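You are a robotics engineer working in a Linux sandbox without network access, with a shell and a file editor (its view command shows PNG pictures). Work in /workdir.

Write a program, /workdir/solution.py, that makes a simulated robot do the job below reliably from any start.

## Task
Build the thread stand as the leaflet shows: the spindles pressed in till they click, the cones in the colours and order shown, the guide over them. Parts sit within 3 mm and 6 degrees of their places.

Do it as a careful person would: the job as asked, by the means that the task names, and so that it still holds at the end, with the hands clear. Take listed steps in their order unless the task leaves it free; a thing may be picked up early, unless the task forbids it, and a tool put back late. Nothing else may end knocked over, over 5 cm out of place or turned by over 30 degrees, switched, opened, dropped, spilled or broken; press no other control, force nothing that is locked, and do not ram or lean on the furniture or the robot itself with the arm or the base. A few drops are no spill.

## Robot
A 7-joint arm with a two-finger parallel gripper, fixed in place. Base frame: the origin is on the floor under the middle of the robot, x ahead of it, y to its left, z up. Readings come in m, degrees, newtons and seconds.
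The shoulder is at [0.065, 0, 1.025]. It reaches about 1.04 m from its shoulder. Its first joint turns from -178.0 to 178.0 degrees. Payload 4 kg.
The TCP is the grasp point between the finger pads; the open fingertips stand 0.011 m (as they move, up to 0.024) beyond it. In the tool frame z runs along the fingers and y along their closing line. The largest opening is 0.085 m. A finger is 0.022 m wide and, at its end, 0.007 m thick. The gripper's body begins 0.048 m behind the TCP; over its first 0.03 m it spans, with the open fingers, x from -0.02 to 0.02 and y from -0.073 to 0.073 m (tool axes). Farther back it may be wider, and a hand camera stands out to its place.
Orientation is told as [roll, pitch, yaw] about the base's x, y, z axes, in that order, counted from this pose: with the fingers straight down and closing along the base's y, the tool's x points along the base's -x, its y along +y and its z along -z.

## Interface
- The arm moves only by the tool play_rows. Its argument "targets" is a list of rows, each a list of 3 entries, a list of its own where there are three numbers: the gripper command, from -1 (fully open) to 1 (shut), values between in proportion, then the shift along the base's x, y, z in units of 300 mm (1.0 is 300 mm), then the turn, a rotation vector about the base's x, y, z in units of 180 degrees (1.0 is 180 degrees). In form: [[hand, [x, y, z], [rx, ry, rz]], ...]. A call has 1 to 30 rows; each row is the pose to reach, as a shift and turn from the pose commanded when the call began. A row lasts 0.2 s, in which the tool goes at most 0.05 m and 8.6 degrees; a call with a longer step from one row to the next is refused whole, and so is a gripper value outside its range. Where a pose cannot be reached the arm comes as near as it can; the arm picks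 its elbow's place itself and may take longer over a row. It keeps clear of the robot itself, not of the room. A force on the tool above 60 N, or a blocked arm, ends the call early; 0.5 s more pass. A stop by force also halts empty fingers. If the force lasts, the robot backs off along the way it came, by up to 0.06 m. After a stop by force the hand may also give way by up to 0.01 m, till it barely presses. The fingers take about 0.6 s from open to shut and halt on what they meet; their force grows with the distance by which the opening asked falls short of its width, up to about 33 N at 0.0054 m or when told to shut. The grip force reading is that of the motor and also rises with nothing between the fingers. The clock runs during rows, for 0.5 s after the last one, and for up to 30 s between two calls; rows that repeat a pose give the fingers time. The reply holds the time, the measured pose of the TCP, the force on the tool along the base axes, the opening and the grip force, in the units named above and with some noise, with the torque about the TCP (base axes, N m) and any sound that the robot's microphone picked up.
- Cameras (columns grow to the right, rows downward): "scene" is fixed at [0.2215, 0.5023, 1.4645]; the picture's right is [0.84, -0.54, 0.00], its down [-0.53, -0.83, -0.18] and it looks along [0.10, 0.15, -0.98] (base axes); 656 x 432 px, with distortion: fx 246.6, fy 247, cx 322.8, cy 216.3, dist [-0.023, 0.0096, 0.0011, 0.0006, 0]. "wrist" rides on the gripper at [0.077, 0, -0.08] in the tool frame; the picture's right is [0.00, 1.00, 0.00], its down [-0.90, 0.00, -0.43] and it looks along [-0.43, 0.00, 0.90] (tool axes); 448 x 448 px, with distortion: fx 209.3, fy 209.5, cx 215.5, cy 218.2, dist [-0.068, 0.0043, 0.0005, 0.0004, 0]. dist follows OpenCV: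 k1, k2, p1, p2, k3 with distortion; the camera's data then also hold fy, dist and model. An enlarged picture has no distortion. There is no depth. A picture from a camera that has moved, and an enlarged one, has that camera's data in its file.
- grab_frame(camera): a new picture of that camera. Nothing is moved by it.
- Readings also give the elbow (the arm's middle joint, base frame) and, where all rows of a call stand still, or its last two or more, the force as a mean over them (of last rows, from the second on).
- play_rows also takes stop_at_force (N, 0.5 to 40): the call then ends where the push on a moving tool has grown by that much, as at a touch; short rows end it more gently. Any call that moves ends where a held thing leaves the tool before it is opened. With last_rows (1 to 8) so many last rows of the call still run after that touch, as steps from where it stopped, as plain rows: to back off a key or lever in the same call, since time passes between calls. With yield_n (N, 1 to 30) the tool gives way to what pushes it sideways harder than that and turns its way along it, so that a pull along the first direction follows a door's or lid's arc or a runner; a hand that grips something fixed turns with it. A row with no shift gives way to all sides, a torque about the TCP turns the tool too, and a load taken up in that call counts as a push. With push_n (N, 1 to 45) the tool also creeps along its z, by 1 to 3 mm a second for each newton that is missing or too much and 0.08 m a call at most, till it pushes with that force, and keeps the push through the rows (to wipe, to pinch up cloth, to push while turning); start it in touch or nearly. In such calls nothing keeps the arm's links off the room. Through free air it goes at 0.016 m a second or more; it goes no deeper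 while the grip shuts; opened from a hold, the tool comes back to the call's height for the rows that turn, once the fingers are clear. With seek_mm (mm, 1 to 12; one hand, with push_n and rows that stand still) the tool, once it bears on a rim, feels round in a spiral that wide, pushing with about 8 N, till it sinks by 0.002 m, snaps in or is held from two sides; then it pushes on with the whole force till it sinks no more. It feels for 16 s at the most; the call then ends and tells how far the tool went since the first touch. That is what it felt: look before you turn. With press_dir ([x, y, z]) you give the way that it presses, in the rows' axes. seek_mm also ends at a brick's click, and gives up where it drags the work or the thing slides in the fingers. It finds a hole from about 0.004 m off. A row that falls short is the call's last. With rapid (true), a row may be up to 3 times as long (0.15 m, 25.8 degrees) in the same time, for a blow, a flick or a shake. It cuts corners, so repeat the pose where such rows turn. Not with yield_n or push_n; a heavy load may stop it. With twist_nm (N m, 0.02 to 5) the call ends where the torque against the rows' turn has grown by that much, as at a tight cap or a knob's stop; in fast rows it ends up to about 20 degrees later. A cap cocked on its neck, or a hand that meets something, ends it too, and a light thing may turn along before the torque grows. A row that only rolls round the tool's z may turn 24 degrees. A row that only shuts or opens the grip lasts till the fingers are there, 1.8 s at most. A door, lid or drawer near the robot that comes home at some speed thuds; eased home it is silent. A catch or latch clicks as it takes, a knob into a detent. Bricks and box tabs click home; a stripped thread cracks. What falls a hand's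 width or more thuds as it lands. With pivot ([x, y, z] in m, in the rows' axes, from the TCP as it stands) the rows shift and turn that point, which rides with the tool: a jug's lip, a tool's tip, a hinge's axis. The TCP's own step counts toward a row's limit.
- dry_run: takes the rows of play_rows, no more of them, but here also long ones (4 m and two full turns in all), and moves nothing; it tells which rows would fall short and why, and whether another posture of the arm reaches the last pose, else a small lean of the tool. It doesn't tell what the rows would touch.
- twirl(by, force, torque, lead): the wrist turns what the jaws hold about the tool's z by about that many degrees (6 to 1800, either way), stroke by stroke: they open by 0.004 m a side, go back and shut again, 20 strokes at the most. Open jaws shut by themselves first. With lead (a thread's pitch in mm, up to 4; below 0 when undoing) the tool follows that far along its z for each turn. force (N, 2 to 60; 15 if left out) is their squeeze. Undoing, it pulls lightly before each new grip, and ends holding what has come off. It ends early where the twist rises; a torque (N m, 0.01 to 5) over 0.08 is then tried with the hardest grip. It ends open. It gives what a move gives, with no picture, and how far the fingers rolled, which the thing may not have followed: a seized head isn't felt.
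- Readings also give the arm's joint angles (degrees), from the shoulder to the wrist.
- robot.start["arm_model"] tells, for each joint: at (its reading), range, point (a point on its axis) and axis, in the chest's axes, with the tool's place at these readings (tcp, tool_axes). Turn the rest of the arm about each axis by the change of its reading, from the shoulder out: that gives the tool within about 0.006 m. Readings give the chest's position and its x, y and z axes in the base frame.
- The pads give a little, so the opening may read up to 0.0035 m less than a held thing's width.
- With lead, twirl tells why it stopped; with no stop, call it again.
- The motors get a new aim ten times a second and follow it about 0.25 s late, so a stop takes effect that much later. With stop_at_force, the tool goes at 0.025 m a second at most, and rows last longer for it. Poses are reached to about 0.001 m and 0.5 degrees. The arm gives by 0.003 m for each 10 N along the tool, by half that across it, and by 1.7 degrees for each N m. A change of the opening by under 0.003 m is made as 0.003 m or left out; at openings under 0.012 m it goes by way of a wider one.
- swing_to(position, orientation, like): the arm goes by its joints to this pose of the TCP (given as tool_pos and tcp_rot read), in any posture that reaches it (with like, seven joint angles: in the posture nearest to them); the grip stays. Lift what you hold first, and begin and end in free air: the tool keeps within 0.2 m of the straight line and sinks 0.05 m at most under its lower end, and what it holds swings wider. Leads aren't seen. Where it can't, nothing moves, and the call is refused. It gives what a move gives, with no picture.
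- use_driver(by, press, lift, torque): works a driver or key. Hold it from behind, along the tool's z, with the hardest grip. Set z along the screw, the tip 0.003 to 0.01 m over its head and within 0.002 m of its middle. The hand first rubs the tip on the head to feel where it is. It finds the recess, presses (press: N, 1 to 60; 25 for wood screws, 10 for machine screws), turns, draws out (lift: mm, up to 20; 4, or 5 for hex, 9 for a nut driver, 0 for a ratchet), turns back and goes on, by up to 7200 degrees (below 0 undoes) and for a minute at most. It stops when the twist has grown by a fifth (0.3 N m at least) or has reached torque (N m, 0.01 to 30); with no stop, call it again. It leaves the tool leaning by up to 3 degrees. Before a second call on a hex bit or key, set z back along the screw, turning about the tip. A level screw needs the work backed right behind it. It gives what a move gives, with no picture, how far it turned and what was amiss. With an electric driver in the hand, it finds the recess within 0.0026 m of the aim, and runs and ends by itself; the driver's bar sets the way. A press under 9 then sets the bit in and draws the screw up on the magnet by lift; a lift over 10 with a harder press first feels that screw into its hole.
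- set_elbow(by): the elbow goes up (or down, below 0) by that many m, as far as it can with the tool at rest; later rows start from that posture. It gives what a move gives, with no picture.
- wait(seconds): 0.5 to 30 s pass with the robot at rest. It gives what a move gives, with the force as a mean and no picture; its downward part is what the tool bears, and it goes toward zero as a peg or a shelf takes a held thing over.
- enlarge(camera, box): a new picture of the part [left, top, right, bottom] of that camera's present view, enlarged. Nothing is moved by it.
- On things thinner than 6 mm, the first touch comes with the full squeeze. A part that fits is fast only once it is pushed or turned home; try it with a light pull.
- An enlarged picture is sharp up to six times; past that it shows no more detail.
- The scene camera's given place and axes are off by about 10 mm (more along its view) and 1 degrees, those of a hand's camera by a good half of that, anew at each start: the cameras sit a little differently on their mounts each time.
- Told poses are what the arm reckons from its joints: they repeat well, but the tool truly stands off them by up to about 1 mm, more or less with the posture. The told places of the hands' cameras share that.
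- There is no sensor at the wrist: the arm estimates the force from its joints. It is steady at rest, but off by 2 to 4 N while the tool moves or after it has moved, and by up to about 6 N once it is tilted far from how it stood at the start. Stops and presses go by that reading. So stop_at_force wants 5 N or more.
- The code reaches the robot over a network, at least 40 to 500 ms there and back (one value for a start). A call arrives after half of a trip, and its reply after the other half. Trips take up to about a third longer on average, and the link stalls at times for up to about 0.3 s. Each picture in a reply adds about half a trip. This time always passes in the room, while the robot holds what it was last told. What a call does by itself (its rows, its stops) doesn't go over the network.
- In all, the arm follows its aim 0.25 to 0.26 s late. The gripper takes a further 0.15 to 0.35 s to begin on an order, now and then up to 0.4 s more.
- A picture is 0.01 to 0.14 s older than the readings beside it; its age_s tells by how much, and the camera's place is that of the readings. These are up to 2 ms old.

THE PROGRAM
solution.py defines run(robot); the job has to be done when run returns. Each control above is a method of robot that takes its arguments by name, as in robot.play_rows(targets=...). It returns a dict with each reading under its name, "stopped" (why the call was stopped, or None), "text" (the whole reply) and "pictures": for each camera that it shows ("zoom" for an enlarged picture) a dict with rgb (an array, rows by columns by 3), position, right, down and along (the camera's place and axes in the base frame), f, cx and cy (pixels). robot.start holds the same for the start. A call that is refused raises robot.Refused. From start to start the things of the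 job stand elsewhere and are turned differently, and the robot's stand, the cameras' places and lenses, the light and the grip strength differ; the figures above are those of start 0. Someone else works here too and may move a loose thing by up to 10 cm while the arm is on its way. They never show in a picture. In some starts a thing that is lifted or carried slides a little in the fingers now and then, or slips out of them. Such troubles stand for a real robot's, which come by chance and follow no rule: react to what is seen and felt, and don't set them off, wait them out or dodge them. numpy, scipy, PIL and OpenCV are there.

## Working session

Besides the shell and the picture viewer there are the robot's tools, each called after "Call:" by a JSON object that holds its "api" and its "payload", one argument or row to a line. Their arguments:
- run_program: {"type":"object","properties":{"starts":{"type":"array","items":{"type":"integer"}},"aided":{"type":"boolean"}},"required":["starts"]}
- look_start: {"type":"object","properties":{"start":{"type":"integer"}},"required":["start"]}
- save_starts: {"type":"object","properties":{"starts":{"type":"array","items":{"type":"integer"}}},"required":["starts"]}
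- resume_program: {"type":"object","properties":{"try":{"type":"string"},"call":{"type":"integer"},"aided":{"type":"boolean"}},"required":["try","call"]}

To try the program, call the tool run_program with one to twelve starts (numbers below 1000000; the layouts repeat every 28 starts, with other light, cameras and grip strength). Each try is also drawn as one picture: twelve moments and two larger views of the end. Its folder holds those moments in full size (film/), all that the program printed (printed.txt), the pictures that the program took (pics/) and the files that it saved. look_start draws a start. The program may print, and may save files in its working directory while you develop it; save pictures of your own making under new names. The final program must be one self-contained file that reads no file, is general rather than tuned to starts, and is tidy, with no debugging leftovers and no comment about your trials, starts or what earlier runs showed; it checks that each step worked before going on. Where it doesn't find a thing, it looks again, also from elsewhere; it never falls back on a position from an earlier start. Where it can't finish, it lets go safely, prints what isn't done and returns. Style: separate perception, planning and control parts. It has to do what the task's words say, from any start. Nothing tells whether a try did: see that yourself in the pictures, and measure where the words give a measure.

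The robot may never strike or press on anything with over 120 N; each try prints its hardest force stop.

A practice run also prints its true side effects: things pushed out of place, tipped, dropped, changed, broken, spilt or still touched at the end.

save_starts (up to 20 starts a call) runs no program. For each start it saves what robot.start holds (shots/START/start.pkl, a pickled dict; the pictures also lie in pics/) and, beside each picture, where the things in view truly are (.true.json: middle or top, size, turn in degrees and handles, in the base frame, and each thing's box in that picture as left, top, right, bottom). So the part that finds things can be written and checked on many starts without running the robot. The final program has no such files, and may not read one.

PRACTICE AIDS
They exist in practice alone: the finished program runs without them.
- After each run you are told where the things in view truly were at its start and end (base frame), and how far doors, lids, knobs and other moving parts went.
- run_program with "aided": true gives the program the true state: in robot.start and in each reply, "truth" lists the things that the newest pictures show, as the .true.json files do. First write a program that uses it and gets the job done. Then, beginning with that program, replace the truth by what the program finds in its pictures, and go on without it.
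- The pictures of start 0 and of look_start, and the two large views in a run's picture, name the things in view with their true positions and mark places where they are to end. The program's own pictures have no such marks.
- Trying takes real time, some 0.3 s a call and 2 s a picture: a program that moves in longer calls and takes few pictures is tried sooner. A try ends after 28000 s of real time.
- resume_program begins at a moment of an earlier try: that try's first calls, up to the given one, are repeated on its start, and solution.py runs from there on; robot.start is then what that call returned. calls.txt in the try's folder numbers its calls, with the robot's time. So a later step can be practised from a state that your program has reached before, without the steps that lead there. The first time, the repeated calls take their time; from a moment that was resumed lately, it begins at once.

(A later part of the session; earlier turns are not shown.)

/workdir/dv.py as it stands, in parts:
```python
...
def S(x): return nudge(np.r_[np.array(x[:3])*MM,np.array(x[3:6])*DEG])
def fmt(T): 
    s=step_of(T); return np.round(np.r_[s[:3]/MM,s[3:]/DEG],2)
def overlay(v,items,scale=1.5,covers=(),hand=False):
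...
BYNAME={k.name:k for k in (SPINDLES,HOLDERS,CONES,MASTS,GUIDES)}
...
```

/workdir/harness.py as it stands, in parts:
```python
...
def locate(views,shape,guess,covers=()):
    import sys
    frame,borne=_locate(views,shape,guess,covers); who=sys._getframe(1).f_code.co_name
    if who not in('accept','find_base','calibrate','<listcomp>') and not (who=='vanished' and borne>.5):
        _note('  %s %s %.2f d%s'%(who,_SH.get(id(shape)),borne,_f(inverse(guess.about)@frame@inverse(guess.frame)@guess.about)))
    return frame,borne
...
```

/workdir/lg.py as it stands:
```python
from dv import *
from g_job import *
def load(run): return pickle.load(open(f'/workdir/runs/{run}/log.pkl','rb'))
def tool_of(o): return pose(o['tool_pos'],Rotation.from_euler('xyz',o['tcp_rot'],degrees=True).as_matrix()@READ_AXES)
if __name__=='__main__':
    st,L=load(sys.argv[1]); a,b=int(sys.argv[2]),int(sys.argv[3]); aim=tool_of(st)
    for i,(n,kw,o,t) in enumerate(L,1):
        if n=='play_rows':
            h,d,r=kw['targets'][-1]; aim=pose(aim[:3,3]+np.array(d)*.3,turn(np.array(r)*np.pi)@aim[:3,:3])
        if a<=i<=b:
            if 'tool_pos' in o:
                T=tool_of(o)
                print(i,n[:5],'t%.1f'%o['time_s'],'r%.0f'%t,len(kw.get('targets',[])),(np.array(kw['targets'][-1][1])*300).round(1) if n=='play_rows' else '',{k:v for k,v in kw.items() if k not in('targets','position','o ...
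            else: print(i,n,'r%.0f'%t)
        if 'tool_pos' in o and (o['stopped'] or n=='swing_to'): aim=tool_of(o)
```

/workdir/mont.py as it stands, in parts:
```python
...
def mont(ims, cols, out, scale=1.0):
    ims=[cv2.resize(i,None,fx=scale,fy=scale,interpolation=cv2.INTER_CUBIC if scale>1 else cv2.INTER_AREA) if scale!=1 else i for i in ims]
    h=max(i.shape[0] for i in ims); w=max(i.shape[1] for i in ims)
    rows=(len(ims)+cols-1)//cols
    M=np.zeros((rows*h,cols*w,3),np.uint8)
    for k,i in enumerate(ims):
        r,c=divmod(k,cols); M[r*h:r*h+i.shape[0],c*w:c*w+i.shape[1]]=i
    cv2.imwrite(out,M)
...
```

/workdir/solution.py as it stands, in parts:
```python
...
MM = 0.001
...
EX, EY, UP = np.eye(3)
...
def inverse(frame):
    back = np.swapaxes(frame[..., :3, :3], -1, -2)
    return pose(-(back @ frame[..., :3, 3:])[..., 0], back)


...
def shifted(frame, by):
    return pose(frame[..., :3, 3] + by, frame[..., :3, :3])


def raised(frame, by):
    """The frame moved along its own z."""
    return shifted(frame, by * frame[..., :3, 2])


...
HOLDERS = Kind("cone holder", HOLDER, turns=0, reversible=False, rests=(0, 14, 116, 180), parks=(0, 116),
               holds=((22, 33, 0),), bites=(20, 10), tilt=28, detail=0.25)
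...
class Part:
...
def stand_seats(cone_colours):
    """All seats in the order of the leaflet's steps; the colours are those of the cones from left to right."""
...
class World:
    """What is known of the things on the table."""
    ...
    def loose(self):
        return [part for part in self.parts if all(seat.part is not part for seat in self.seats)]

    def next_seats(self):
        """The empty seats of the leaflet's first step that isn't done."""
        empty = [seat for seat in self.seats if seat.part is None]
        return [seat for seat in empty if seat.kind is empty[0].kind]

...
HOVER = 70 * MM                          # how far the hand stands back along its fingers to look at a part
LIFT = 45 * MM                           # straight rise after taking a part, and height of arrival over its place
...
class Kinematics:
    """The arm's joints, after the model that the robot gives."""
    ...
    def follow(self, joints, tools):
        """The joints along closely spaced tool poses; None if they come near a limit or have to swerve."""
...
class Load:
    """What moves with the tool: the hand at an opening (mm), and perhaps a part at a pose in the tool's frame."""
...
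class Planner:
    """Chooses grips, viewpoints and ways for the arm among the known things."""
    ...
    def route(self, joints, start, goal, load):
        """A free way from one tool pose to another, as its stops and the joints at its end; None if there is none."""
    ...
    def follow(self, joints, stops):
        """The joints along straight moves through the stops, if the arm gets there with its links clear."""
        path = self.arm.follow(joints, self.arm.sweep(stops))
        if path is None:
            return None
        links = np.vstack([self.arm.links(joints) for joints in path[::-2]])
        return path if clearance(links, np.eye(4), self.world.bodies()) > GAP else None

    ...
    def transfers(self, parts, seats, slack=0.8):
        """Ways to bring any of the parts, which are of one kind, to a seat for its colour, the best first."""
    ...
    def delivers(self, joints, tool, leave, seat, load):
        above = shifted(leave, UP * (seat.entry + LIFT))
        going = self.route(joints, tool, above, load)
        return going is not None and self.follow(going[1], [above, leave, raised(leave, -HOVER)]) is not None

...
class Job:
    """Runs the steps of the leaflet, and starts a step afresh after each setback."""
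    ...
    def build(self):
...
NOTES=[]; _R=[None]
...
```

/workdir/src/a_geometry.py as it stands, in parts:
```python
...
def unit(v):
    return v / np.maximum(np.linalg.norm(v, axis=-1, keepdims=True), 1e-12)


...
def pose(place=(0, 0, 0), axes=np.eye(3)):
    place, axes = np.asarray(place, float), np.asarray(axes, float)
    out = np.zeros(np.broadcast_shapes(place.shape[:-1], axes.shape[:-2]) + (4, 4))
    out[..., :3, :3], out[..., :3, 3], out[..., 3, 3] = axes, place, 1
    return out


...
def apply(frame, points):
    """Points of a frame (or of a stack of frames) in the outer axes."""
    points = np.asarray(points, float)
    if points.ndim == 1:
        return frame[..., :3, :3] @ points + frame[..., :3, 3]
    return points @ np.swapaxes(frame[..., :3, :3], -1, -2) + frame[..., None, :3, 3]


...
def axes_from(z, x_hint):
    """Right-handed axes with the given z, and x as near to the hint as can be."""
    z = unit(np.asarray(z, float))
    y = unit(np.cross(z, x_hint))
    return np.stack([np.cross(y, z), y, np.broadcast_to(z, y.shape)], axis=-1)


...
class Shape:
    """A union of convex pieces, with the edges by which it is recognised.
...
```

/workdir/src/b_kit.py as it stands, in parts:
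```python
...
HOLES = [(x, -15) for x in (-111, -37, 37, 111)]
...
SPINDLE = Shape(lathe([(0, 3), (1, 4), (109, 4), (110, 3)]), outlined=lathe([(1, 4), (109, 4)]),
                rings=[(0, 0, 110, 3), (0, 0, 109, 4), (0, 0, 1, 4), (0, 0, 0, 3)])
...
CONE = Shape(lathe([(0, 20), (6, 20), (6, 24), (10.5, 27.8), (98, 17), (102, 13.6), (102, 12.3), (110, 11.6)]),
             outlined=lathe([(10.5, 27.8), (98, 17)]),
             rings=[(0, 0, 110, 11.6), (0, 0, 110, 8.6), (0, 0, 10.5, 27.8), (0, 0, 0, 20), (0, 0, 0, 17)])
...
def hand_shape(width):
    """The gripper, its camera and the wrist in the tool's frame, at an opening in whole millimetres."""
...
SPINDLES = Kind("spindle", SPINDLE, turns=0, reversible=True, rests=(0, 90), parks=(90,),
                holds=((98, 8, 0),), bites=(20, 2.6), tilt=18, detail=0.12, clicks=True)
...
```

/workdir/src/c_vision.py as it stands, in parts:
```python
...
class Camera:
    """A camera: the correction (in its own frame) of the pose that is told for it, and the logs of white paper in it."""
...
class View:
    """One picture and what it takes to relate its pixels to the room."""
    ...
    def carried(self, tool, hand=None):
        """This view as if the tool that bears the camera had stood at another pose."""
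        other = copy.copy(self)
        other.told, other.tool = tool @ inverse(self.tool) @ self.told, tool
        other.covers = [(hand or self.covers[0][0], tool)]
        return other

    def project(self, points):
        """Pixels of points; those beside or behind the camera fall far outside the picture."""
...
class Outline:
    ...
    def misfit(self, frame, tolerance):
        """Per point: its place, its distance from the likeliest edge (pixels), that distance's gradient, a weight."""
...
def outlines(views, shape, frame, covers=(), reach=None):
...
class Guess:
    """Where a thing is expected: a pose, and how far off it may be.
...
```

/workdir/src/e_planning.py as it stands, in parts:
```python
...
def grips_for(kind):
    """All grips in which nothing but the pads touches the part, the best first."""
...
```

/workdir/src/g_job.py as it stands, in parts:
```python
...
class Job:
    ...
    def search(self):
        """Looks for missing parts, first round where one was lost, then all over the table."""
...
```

```bash
cd /workdir && cat mont.py; cat > tmp/u1.py <<'E'
from lg import *
st,L=load('015_start1')
ims=[]
for i in (42,44,46,121,127,129):
    n,kw,o,t=L[i-1]
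    print(i,n,kw if n!='play_rows' else '')
    if 'pictures' in o and o['pictures']:
        p=list(o['pictures'].values())[0]; im=np.asarray(p['rgb'])[...,::-1]
        ims.append(cv2.resize(im,(640,640),interpolation=cv2.INTER_CUBIC))
cv2.imwrite('tmp/u1.png',np.vstack([np.hstack(ims[:3]),np.hstack(ims[3:6])]))
E
./py tmp/u1.py
```

```text
import sys, cv2, numpy as np
def mont(ims, cols, out, scale=1.0):
    ims=[cv2.resize(i,None,fx=scale,fy=scale,interpolation=cv2.INTER_CUBIC if scale>1 else cv2.INTER_AREA) if scale!=1 else i for i in ims]
    h=max(i.shape[0] for i in ims); w=max(i.shape[1] for i in ims)
    rows=(len(ims)+cols-1)//cols
    M=np.zeros((rows*h,cols*w,3),np.uint8)
    for k,i in enumerate(ims):
        r,c=divmod(k,cols); M[r*h:r*h+i.shape[0],c*w:c*w+i.shape[1]]=i
    cv2.imwrite(out,M)
if __name__=='__main__':
    out,cols,scale=sys.argv[1],int(sys.argv[2]),float(sys.argv[3])
    ims=[]
    for f in sys.argv[4:]:
        i=cv2.imread(f); cv2.putText(i,f[-32:],(3,14),0,0.45,(0,255,255),1); ims.append(i)
    mont(ims,cols,out,scale)
42 grab_frame {'camera': 'wrist'}
44 enlarge {'camera': 'wrist', 'box': [151, 207, 243, 299]}
46 enlarge {'camera': 'wrist', 'box': [175, 208, 266, 299]}
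121 grab_frame {'camera': 'wrist'}
127 enlarge {'camera': 'wrist', 'box': [152, 206, 245, 299]}
129 enlarge {'camera': 'wrist', 'box': [173, 208, 264, 299]}
```

View /workdir/tmp/u1.png

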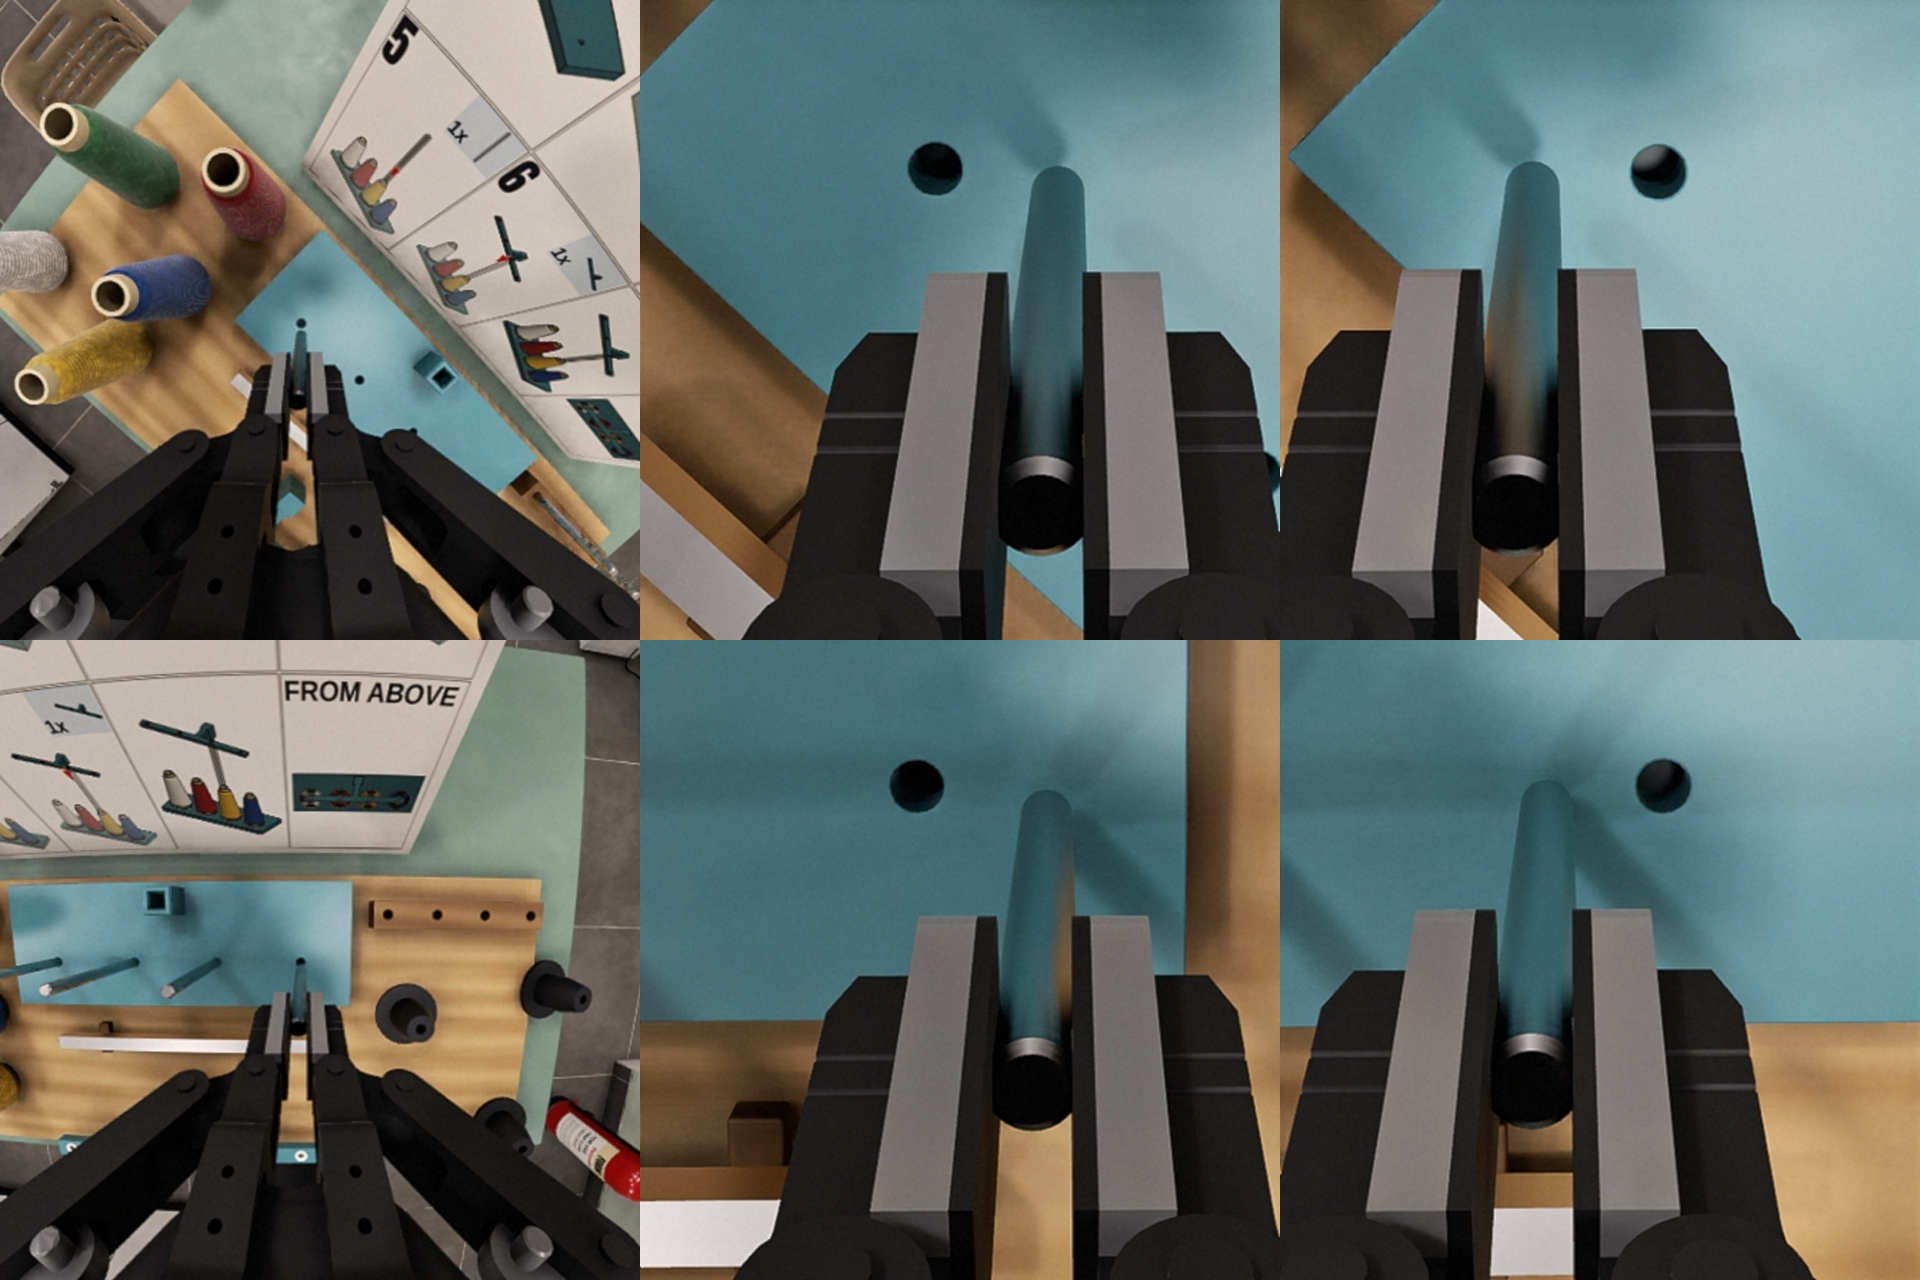

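```bash
cd /workdir && cat > replay.py <<'E'
"""replay a run's own solution.py against its log; stop at a call and hand back the job"""
import pickle,sys,types,numpy as np,time
class Stop(BaseException): pass
class Replayed:
    class Refused(Exception): pass
    def __init__(s,st,L,upto): s.start=st; s.L=L; s.i=0; s.upto=upto; s.log=L[:0]
    def __getattr__(s,name):
        def call(**kw):
            if s.i>=s.upto: raise Stop
            n,k,o,t=s.L[s.i]; s.i+=1; s.log=s.L[:s.i]
            assert n==name,(s.i,n,name)
            return o
        return call
def module(run):
    m=types.ModuleType('sol'); sys.modules['sol']=m; exec(compile(open(f'/workdir/runs/{run}/solution.py').read(),'sol.py','exec'),m.__dict__); return m
def replay(run,upto,m=None):
    m=m or module(run); st,L=pickle.load(open(f'/workdir/runs/{run}/log.pkl','rb'))
    r=Replayed(st,L,upto); m._R[0]=r; job=m.Job(r)
    try: job.build()
    except Stop: pass
    return m,job,r
def dump(m,job,path):
    w=job.world; idx=lambda p:None if p is None else [q is p for q in w.parts].index(True)
    pickle.dump(dict(board=w.board,base=w.base,leaflet=w.leaflet,parts=[(p.kind.name,p.colour,p.pose) for p in w.parts],
        order=[s.colour for s in w.seats[8:12]],seated=[idx(s.part) for s in w.seats],joints=job.arm.joints,aim=job.arm.aim,mount=job.eyes.camera.mount,white=job.eyes.camera.white,
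        held=job.held and (idx(job.held.part),job.held.width,job.held.held),start={k:v for k,v in job.arm.robot.start.items()}),open(path,'wb'))
if __name__=='__main__':
    t=time.time(); m,job,r=replay(sys.argv[1],int(sys.argv[2])); dump(m,job,f'/workdir/tmp/state_{sys.argv[1]}_{sys.argv[2]}.pkl'); print(r.i,time.time()-t); print('\n'.join(m.NOTES[-3:]))
E
./py replay.py 015_start1 246
cat >> lg.py <<'E'
def state(run,call):
    d=pickle.load(open(f'/workdir/tmp/state_{run}_{call}.pkl','rb'))
    w=World(d['board'],d['base'],d['leaflet'],[Part(BYNAME[k],c,T) for k,c,T in d['parts']]); w.seats=stand_seats(d['order']); w.surveyed=True
    for s,i in zip(w.seats,d['seated']): s.part=None if i is None else w.parts[i]
    return d,w,Planner(Kinematics(d['start']),w)
E
cat > tmp/u2.py <<'E'
from lg import *
d,w,P=state('015_start1',246)
B=inverse(w.board)
for p in w.loose(): print(p.kind.name,p.colour,fmt(B@p.pose),(p.middle/MM).round())
seats=w.next_seats(); parts=[p for p in w.loose() if p.kind is HOLDERS]
t=time.time(); ways=P.transfers(parts,seats); print(len(ways),time.time()-t)
hub,bj=P.hub()
for way in ways[:12]:
    hover,lifted=raised(way.take,-HOVER),shifted(way.take,UP*LIFT)
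    out=[]
    for j,T in((d['joints'],d['aim']),(bj,hub)):
        c=P.route(j,T,hover,Load(way.grip.width+way.opening)); tk=c and P.follow(c[1],[hover,way.take,lifted])
        go=tk is not None and P.route(tk[-1],lifted,shifted(way.leave,UP*(way.seat.entry+LIFT)),way.load)
        out.append((bool(c),tk is not None,bool(go),bool(go) and P.delivers(tk[-1],lifted,way.leave,way.seat,way.load)))
    print('%.2f'%way.cost,fmt(B@way.take),fmt(B@way.leave),out)
E
./py tmp/u2.py
```

```text
Setback: no steel spindle is at hand
Setback: the part didn't go home
Setback: the arm was held up (out of reach)
Setback: the part didn't go home
Setback: the arm was held up (out of reach)
246 47.654762268066406
 233 settle_at off [-0.1 -0.4 0.1 -0.3 0.1 -0.0] F [ 1.3 -0.5  0. ]
 234 lower off [0.1 0.0 -0.2 -0.1 -0.1 -0.0] F [3.  0.2 1.6]  stopped in row 22: the force o
 243 insert off [0.2 0.7 -2.7 0.7 -0.6 -0.4] F [ 2.3 -0.3  0. ] 
mast white [-120.57  -92.02   13.84   69.16   69.08   69.33] [327. 470. 765.]
guide teal [   0.06 -142.12    5.83    0.      0.     -0.02] [274. 416. 770.]
cone holder black [212.11 -68.29  -0.28   0.     0.    43.96] [495. 336. 770.]
cone holder black [212.06 -68.44   0.18   0.     0.   -42.1 ] [495. 336. 771.]
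cone red [-210.01   26.76   -1.3     0.      0.     36.5 ] [263. 702. 804.]
cone yellow [-211.83 -148.58   -0.45    0.      0.     40.94] [138. 579. 805.]
cone green [-295.03  -18.5    -1.5     0.      0.     49.96] [171. 730. 804.]
cone blue [-209.95  -67.83   -0.41    0.      0.     45.08] [196. 635. 805.]
cone white [-321.23 -144.87    0.72    0.      0.     45.2 ] [ 63. 659. 806.]
0 5.0666632652282715
```

```bash
cd /workdir && cat >> lg.py <<'E'
def views_of(run,calls,cam):
    st,L=load(run); first=View(st['pictures']['wrist'],cam,tool_of(st),hand_shape(85)); out=[]
    for c in calls:
        w=[o['width'] for n,k,o,t in L[:c] if 'width' in o][-1]
        v=View(*L[c-1][2]['pictures'].values(),cam); v.tool=v.told@inverse(first.told)@first.tool; v.covers=[(hand_shape(int(round(w*1e3))),v.tool)]; out.append(v)
    return out
def camera_of(run):
    import re
    m=re.search(r'mount \[(.*?)\]',open(f'/workdir/runs/{run}/notes.txt').read()); return Camera(S([float(x) for x in m.group(1).split()]))
def base_of(run):
    import re
    m=re.search(r'survey base \[(.*?)\]',open(f'/workdir/runs/{run}/notes.txt').read()); return S([float(x) for x in m.group(1).split()])
E
cat > tmp/u3.py <<'E'
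from lg import *
ims=[]
g=grips_for(SPINDLES)[0]; held=inverse(g.tool)
for run,calls in(('015_start1',(127,129)),('015_start3',(69,71))):
    cam=camera_of(run); vs=views_of(run,calls,cam); tool=vs[-1].tool; vs=[v.carried(tool) for v in vs]
    T,b=locate(vs,SPINDLE,Guess(tool@held,(1,.5,1,.7,1,.7),tool)); print(b,fmt(inverse(tool)@T@inverse(held)))
    for v in vs:
        im=overlay(v,[(SPINDLE,T)],2.0); px=v.project(apply(T,SPINDLE.middle)); x=int(px[0]*2)
        ims.append(im[150:850,max(x-150,0):x+150])
mont(ims,4,'tmp/u3.png',1.4)
vs=views_of('015_start3',(156,158,320,322),camera_of('015_start3'))
mont([overlay(v,[],1) for v in vs],4,'tmp/u3b.png')
E
./py tmp/u3.py
```

```text
0.4575482290838164 [ 0.36 -0.03  0.02  0.17  1.4   0.05]
0.772743237847226 [-0.49  0.27 -0.42  0.13  0.22  0.08]
```

View /workdir/tmp/u3.png

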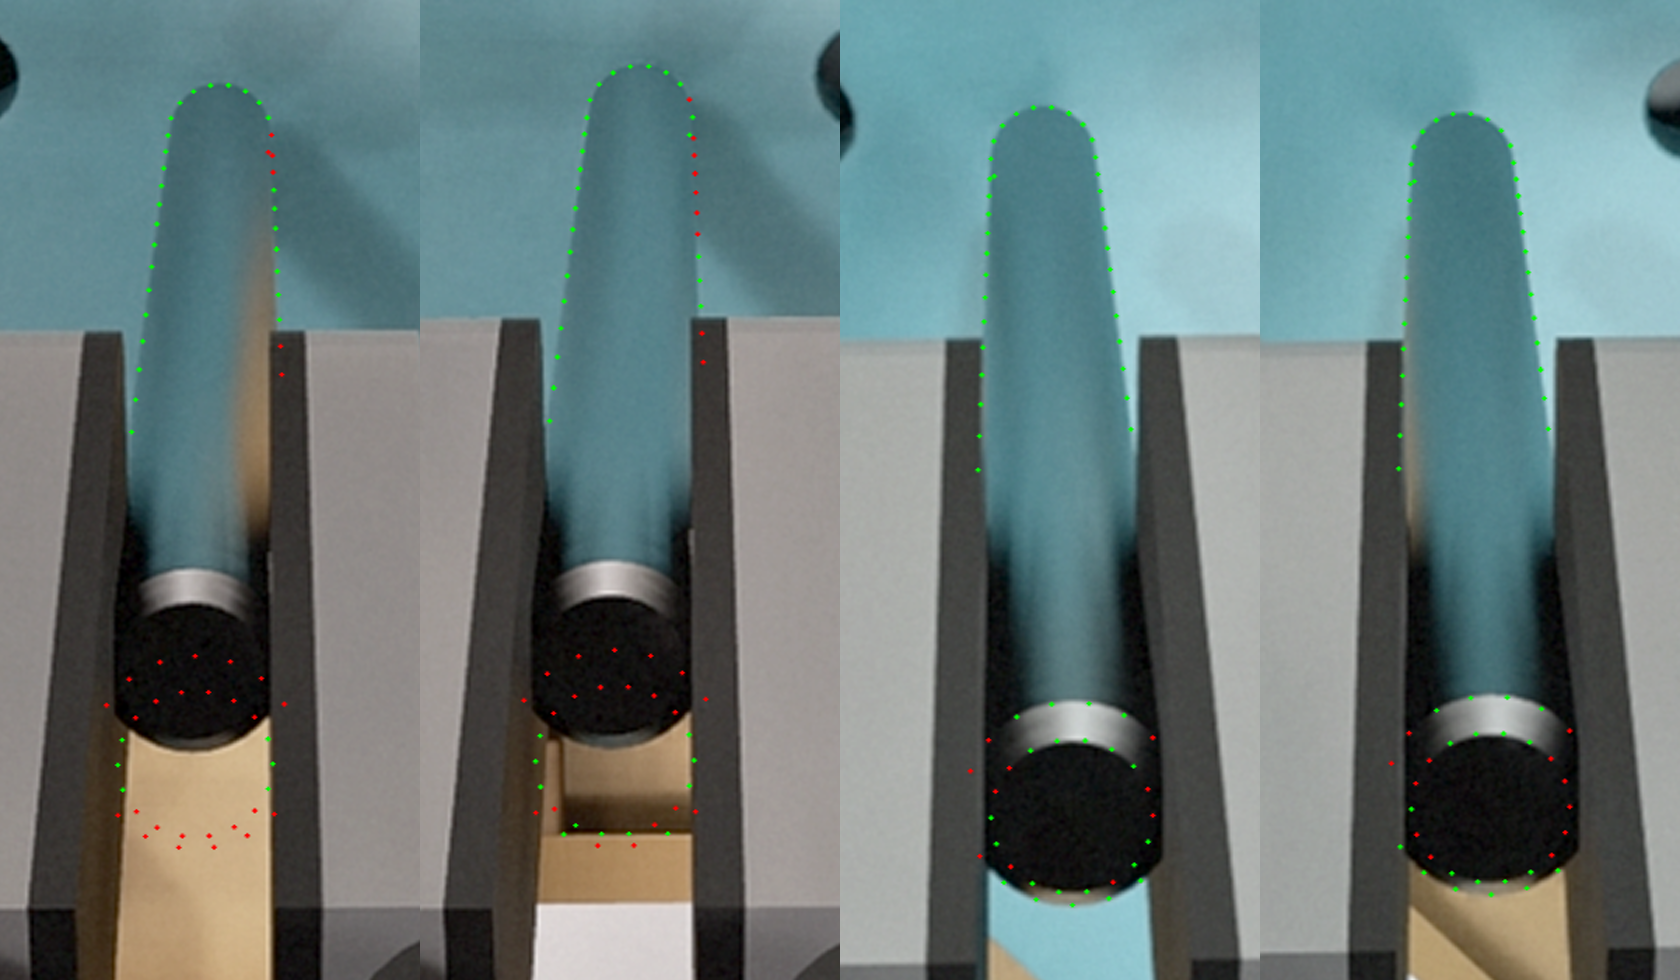

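View /workdir/tmp/u3b.png

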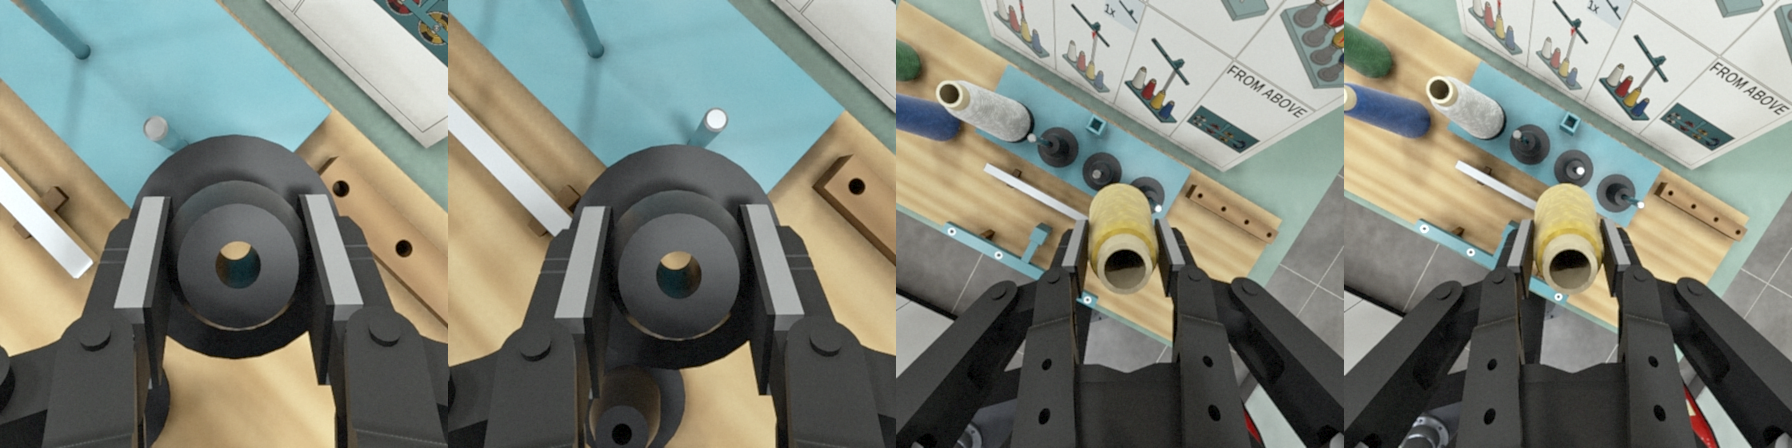

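```bash
cd /workdir && cat > tmp/u4.py <<'E'
from lg import *
g=grips_for(SPINDLES)[0]; held=inverse(g.tool)
for run,calls in(('015_start1',(127,129)),('015_start1',(144,146)),('015_start1',(159,161)),('015_start1',(44,46)),('015_start3',(69,71))):
    cam=camera_of(run); vs=views_of(run,calls,cam); tool=vs[-1].tool; vs=[v.carried(tool) for v in vs]
    about=pose(tool[:3,3],axes_from(UP,tool[:3,0])); print(run,calls)
    for s in range(-4,17,2):
        T0=shifted(tool@held,-UP*s*MM)
        T,b=locate(vs,SPINDLE,Guess(T0,(2,.5,.15,.7,2,.1),about)); print('  ',s,'%.3f'%b,fmt(inverse(about)@T@inverse(tool@held)@about))
E
./py tmp/u4.py; grep -n "snap\|lower\|insert" runs/015_start1/notes.txt | head -14
```

```text
015_start1 (127, 129)
   -4 0.523 [ 5.37  0.06  3.98  0.22  2.49 -0.  ]
   -2 0.581 [4.62 0.08 1.98 0.03 0.6  0.  ]
   0 0.566 [ 3.79  0.07 -0.01  0.06  0.39  0.  ]
   2 0.579 [ 2.95  0.18 -2.01  0.04  0.19  0.  ]
   4 0.590 [ 2.19  0.44 -4.01 -0.07  0.02  0.  ]
   6 0.609 [ 1.4   0.27 -6.02  0.04 -0.17  0.  ]
   8 0.629 [ 0.52  0.3  -8.    0.04 -0.42  0.  ]
   10 0.621 [-0.36  0.33 -9.99  0.05 -0.66  0.  ]
   12 0.617 [ -1.24   0.49 -11.99  -0.02  -0.89   0.  ]
   14 0.653 [ -2.07   0.66 -13.99  -0.09  -1.09   0.  ]
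   16 0.605 [ -2.74   0.56 -15.99   0.01  -1.22   0.  ]
015_start1 (144, 146)
   -4 0.673 [ 5.71  0.06  3.97  0.23  5.3  -0.  ]
   -2 0.703 [4.93 0.26 1.98 0.19 5.13 0.  ]
   0 0.679 [ 4.07  0.28 -0.01  0.16  4.91  0.  ]
   2 0.722 [ 3.54  0.07 -2.01  0.31  4.86 -0.  ]
   4 0.721 [ 2.83  0.35 -4.01  0.18  4.71  0.  ]
   6 0.730 [ 2.07  0.37 -6.    0.18  4.54  0.  ]
   8 0.706 [ 1.26  0.4  -7.98  0.19  4.34  0.  ]
   10 0.695 [ 0.44  0.54 -9.97  0.14  4.13  0.  ]
   12 0.711 [ -0.28   0.65 -11.97   0.09   3.98   0.  ]
   14 0.710 [ -0.92   0.69 -13.96   0.1    3.87   0.  ]
   16 0.706 [ -3.01   0.76 -15.97   0.09   3.01   0.  ]
015_start1 (159, 161)
   -4 0.514 [5.36 0.11 3.97 0.1  4.6  0.  ]
   -2 0.517 [4.49 0.07 1.99 0.02 3.47 0.  ]
   0 0.597 [ 3.75  0.31 -0.01 -0.07  3.35  0.  ]
   2 0.621 [ 2.94  0.31 -2.01 -0.06  3.17  0.  ]
   4 0.658 [ 2.16  0.35 -4.01 -0.06  3.01  0.  ]
   6 0.647 [ 1.26  0.39 -5.99 -0.05  2.8   0.  ]
   8 0.665 [ 0.38  0.51 -7.99 -0.09  2.59  0.  ]
   10 0.682 [-0.42  0.64 -9.99 -0.14  2.43  0.  ]
   12 0.668 [ -1.18   0.73 -11.99  -0.15   2.29   0.  ]
   14 0.665 [ -1.97   0.75 -13.99  -0.12   2.14   0.  ]
   16 0.647 [ -2.81   0.77 -15.98  -0.09   1.96   0.  ]
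015_start1 (44, 46)
   -4 0.704 [0.61 0.16 4.   0.08 0.05 0.  ]
   -2 0.695 [-0.15  0.23  1.99  0.06 -0.15  0.  ]
   0 0.699 [-1.04  0.36  0.   -0.   -0.42  0.  ]
   2 0.646 [-1.94  0.45 -1.98 -0.03 -0.7   0.  ]
   4 0.694 [-2.82  0.62 -3.98 -0.11 -0.96  0.  ]
   6 0.711 [-3.56  0.81 -5.99 -0.12 -0.76  0.  ]
   8 0.718 [-4.43  0.82 -7.98 -0.15 -1.39  0.  ]
   10 0.714 [-5.25  0.88 -9.98 -0.13 -1.6   0.  ]
   12 0.691 [ -6.02   0.88 -11.98  -0.09  -1.79   0.  ]
   14 0.613 [ -5.16   0.83 -13.98  -0.06  -1.11   0.  ]
   16 0.598 [ -6.02   0.79 -15.98   0.01  -1.35   0.  ]
015_start3 (69, 71)
   -4 0.782 [ 1.   -0.14  3.99  0.1   0.24 -0.  ]
   -2 0.773 [ 0.22 -0.25  1.98  0.15  0.03 -0.  ]
   0 0.775 [-0.73 -0.28  0.    0.15 -0.27 -0.  ]
   2 0.760 [-1.71 -0.34 -1.98  0.17 -0.58 -0.  ]
   4 0.740 [-2.53 -0.34 -3.99  0.15 -0.82 -0.  ]
   6 0.718 [-3.32 -0.51 -5.98  0.23 -1.02 -0.  ]
   8 0.682 [-4.32 -0.43 -7.98  0.15 -1.34 -0.  ]
   10 0.689 [-5.08 -0.71 -9.98  0.27 -1.51 -0.  ]
   12 0.669 [ -7.49  -0.57 -11.96   0.15  -2.58  -0.  ]
   14 0.586 [ -5.14  -0.38 -13.98   0.04  -1.1   -0.  ]
   16 0.541 [ -2.55  -0.23 -15.99  -0.02   0.48  -0.  ]
19:  52 lower off [-0.1 0.7 1.1 -0.0 -0.0 -0.2] F [-0.2 -0.6  2.3]  stopped in row 17: the force o
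20:  54   heard snap F [-0.7, -3.1, 14.0]
21:  55 insert off [-0.1 -0.0 0.1 0.2 -0.2 -0.2] F [0.8 0.2 1.7] CLICK
33:  79 lower off [-0.0 0.7 0.7 0.0 0.1 0.3] F [ 0.9 -0.7  1. ]  stopped in row 17: the force o
34:  81   heard snap F [1.6, -3.9, 13.8]
35:  82 insert off [-0.0 -0.2 -0.2 0.5 -0.2 0.2] F [3.1 0.6 0.5] CLICK
46: 106   heard snap F [-0.7, 0.5, -0.7]
47: 106 lower off [0.2 0.5 0.5 0.0 -0.1 -0.2] F [-0.7  0.5 -0.7] CLICK stopped in row 16: the force o
48: 107 insert off [0.2 0.5 0.5 -0.1 -0.1 -0.2] F [-1.1  0.2 -1.8] CLICK
61: 135 lower off [-0.7 0.1 17.3 -0.1 -0.1 -0.2] F [ 0.1 -0.1  1.2]  stopped in row 5: the force on
63: 137 insert SETBACK the part didn't go home
72: 152 lower off [0.7 -0.1 18.6 0.4 -0.0 0.4] F [1.5 0.2 1.3]  stopped in row 5: the force on
74: 154 insert SETBACK the part didn't go home
82: 167 lower off [-0.5 0.3 4.7 -0.2 -0.1 -0.2] F [ 1.  -0.4  0.1]  stopped in row 14: the force o
```

```bash
cd /workdir && cat > tmp/u5.py <<'E'
from lg import *
run='015_start3'; st,L=load(run); cam=camera_of(run); base=base_of(run)
ims=[]
for calls,contact,hole in(((287,289,291),297,0),((324,326,328),334,2),((355,357,359),365,3),((389,391,393),399,1)):
    vs=views_of(run,calls,cam); tool=vs[-1].tool; vs=[v.carried(tool) for v in vs]
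    Tc=tool_of(L[contact-1][2]); place=base@pose(np.array([*HOLES[hole],22])*MM); held=inverse(Tc)@place
    about=pose(tool[:3,3],axes_from(UP,tool[:3,0]))
    for sp in((2,2,.1,1,1,1),(2,2,3,1,1,1)):
        T,b=locate(vs,CONE,Guess(tool@held,sp,about)); print('%.2f'%b,fmt(inverse(about)@T@inverse(tool@held)@about),end=' | ')
        if sp[2]<1: T1=T
    print()
    # residual per feature at the contact height
    for name,sh in [('r11.6',Shape(CONE.pieces,rings=[(0,0,110,11.6)])),('r8.6',Shape(CONE.pieces,rings=[(0,0,110,8.6)])),('r27.8',Shape(CONE.pieces,rings=[(0,0,10.5,27.8)])),('side',Shape(CONE.pieces,outlined=CONE.outlined))]:
        es=[]
        for o in outlines(vs,sh,T1,(),1.2*MM):
            pts,e,g,wt=o.misfit(T1,.5*MM); rad=unit(o.local*(1,1,0))@T1[:3,:3].T; k=(g*rad).sum(1); ok=wt>0.3*wt.max()
            es+=list((-e/k/MM)[ok])
        print('   ',name,len(es),np.round(np.percentile(es,[25,50,75]),2) if es else '',end='')
    print()
    ims.append(overlay(vs[1],[(CONE,T1)],4)[600:1300,550:1150])
mont(ims,4,'tmp/u5.png',.8)
E
./py tmp/u5.py
```

```text
0.86 [ 0.51  0.21  0.04  0.33 -0.35  0.  ] | 0.83 [ 1.08  0.13  1.7   0.04 -0.02  0.  ] | 
    r11.6 38 [-0.07 -0.02  0.04]    r8.6 37 [0.02 0.06 0.22]    r27.8 46 [-0.16  0.03  0.11]    side 33 [0.09 0.19 0.33]
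0.85 [ 0.77  0.32  0.04  0.22 -0.48 -0.01] | 0.84 [ 1.36  0.29  1.78  0.09 -0.15  0.01] | 
    r11.6 36 [-0.06 -0.01  0.05]    r8.6 31 [-0.    0.04  0.14]    r27.8 47 [-0.09  0.01  0.12]    side 31 [0.16 0.21 0.29]
0.83 [ 0.95 -0.53  0.03 -0.02 -0.39 -0.01] | 0.83 [ 1.49 -0.42  1.73  0.05 -0.04 -0.01] | 
    r11.6 37 [-0.07 -0.03  0.05]    r8.6 31 [-0.01  0.03  0.1 ]    r27.8 46 [-0.1   0.01  0.09]    side 32 [0.1  0.15 0.28]
0.91 [ 0.91 -0.85  0.05  0.17 -0.28 -0.02] | 0.91 [ 1.13 -0.89  1.52  0.17 -0.04 -0.03] | 
    r11.6 37 [-0.04  0.11  0.17]    r8.6 29 [0.03 0.1  0.16]    r27.8 47 [-0.11  0.05  0.18]    side 16 [0.   0.27 0.36]
```

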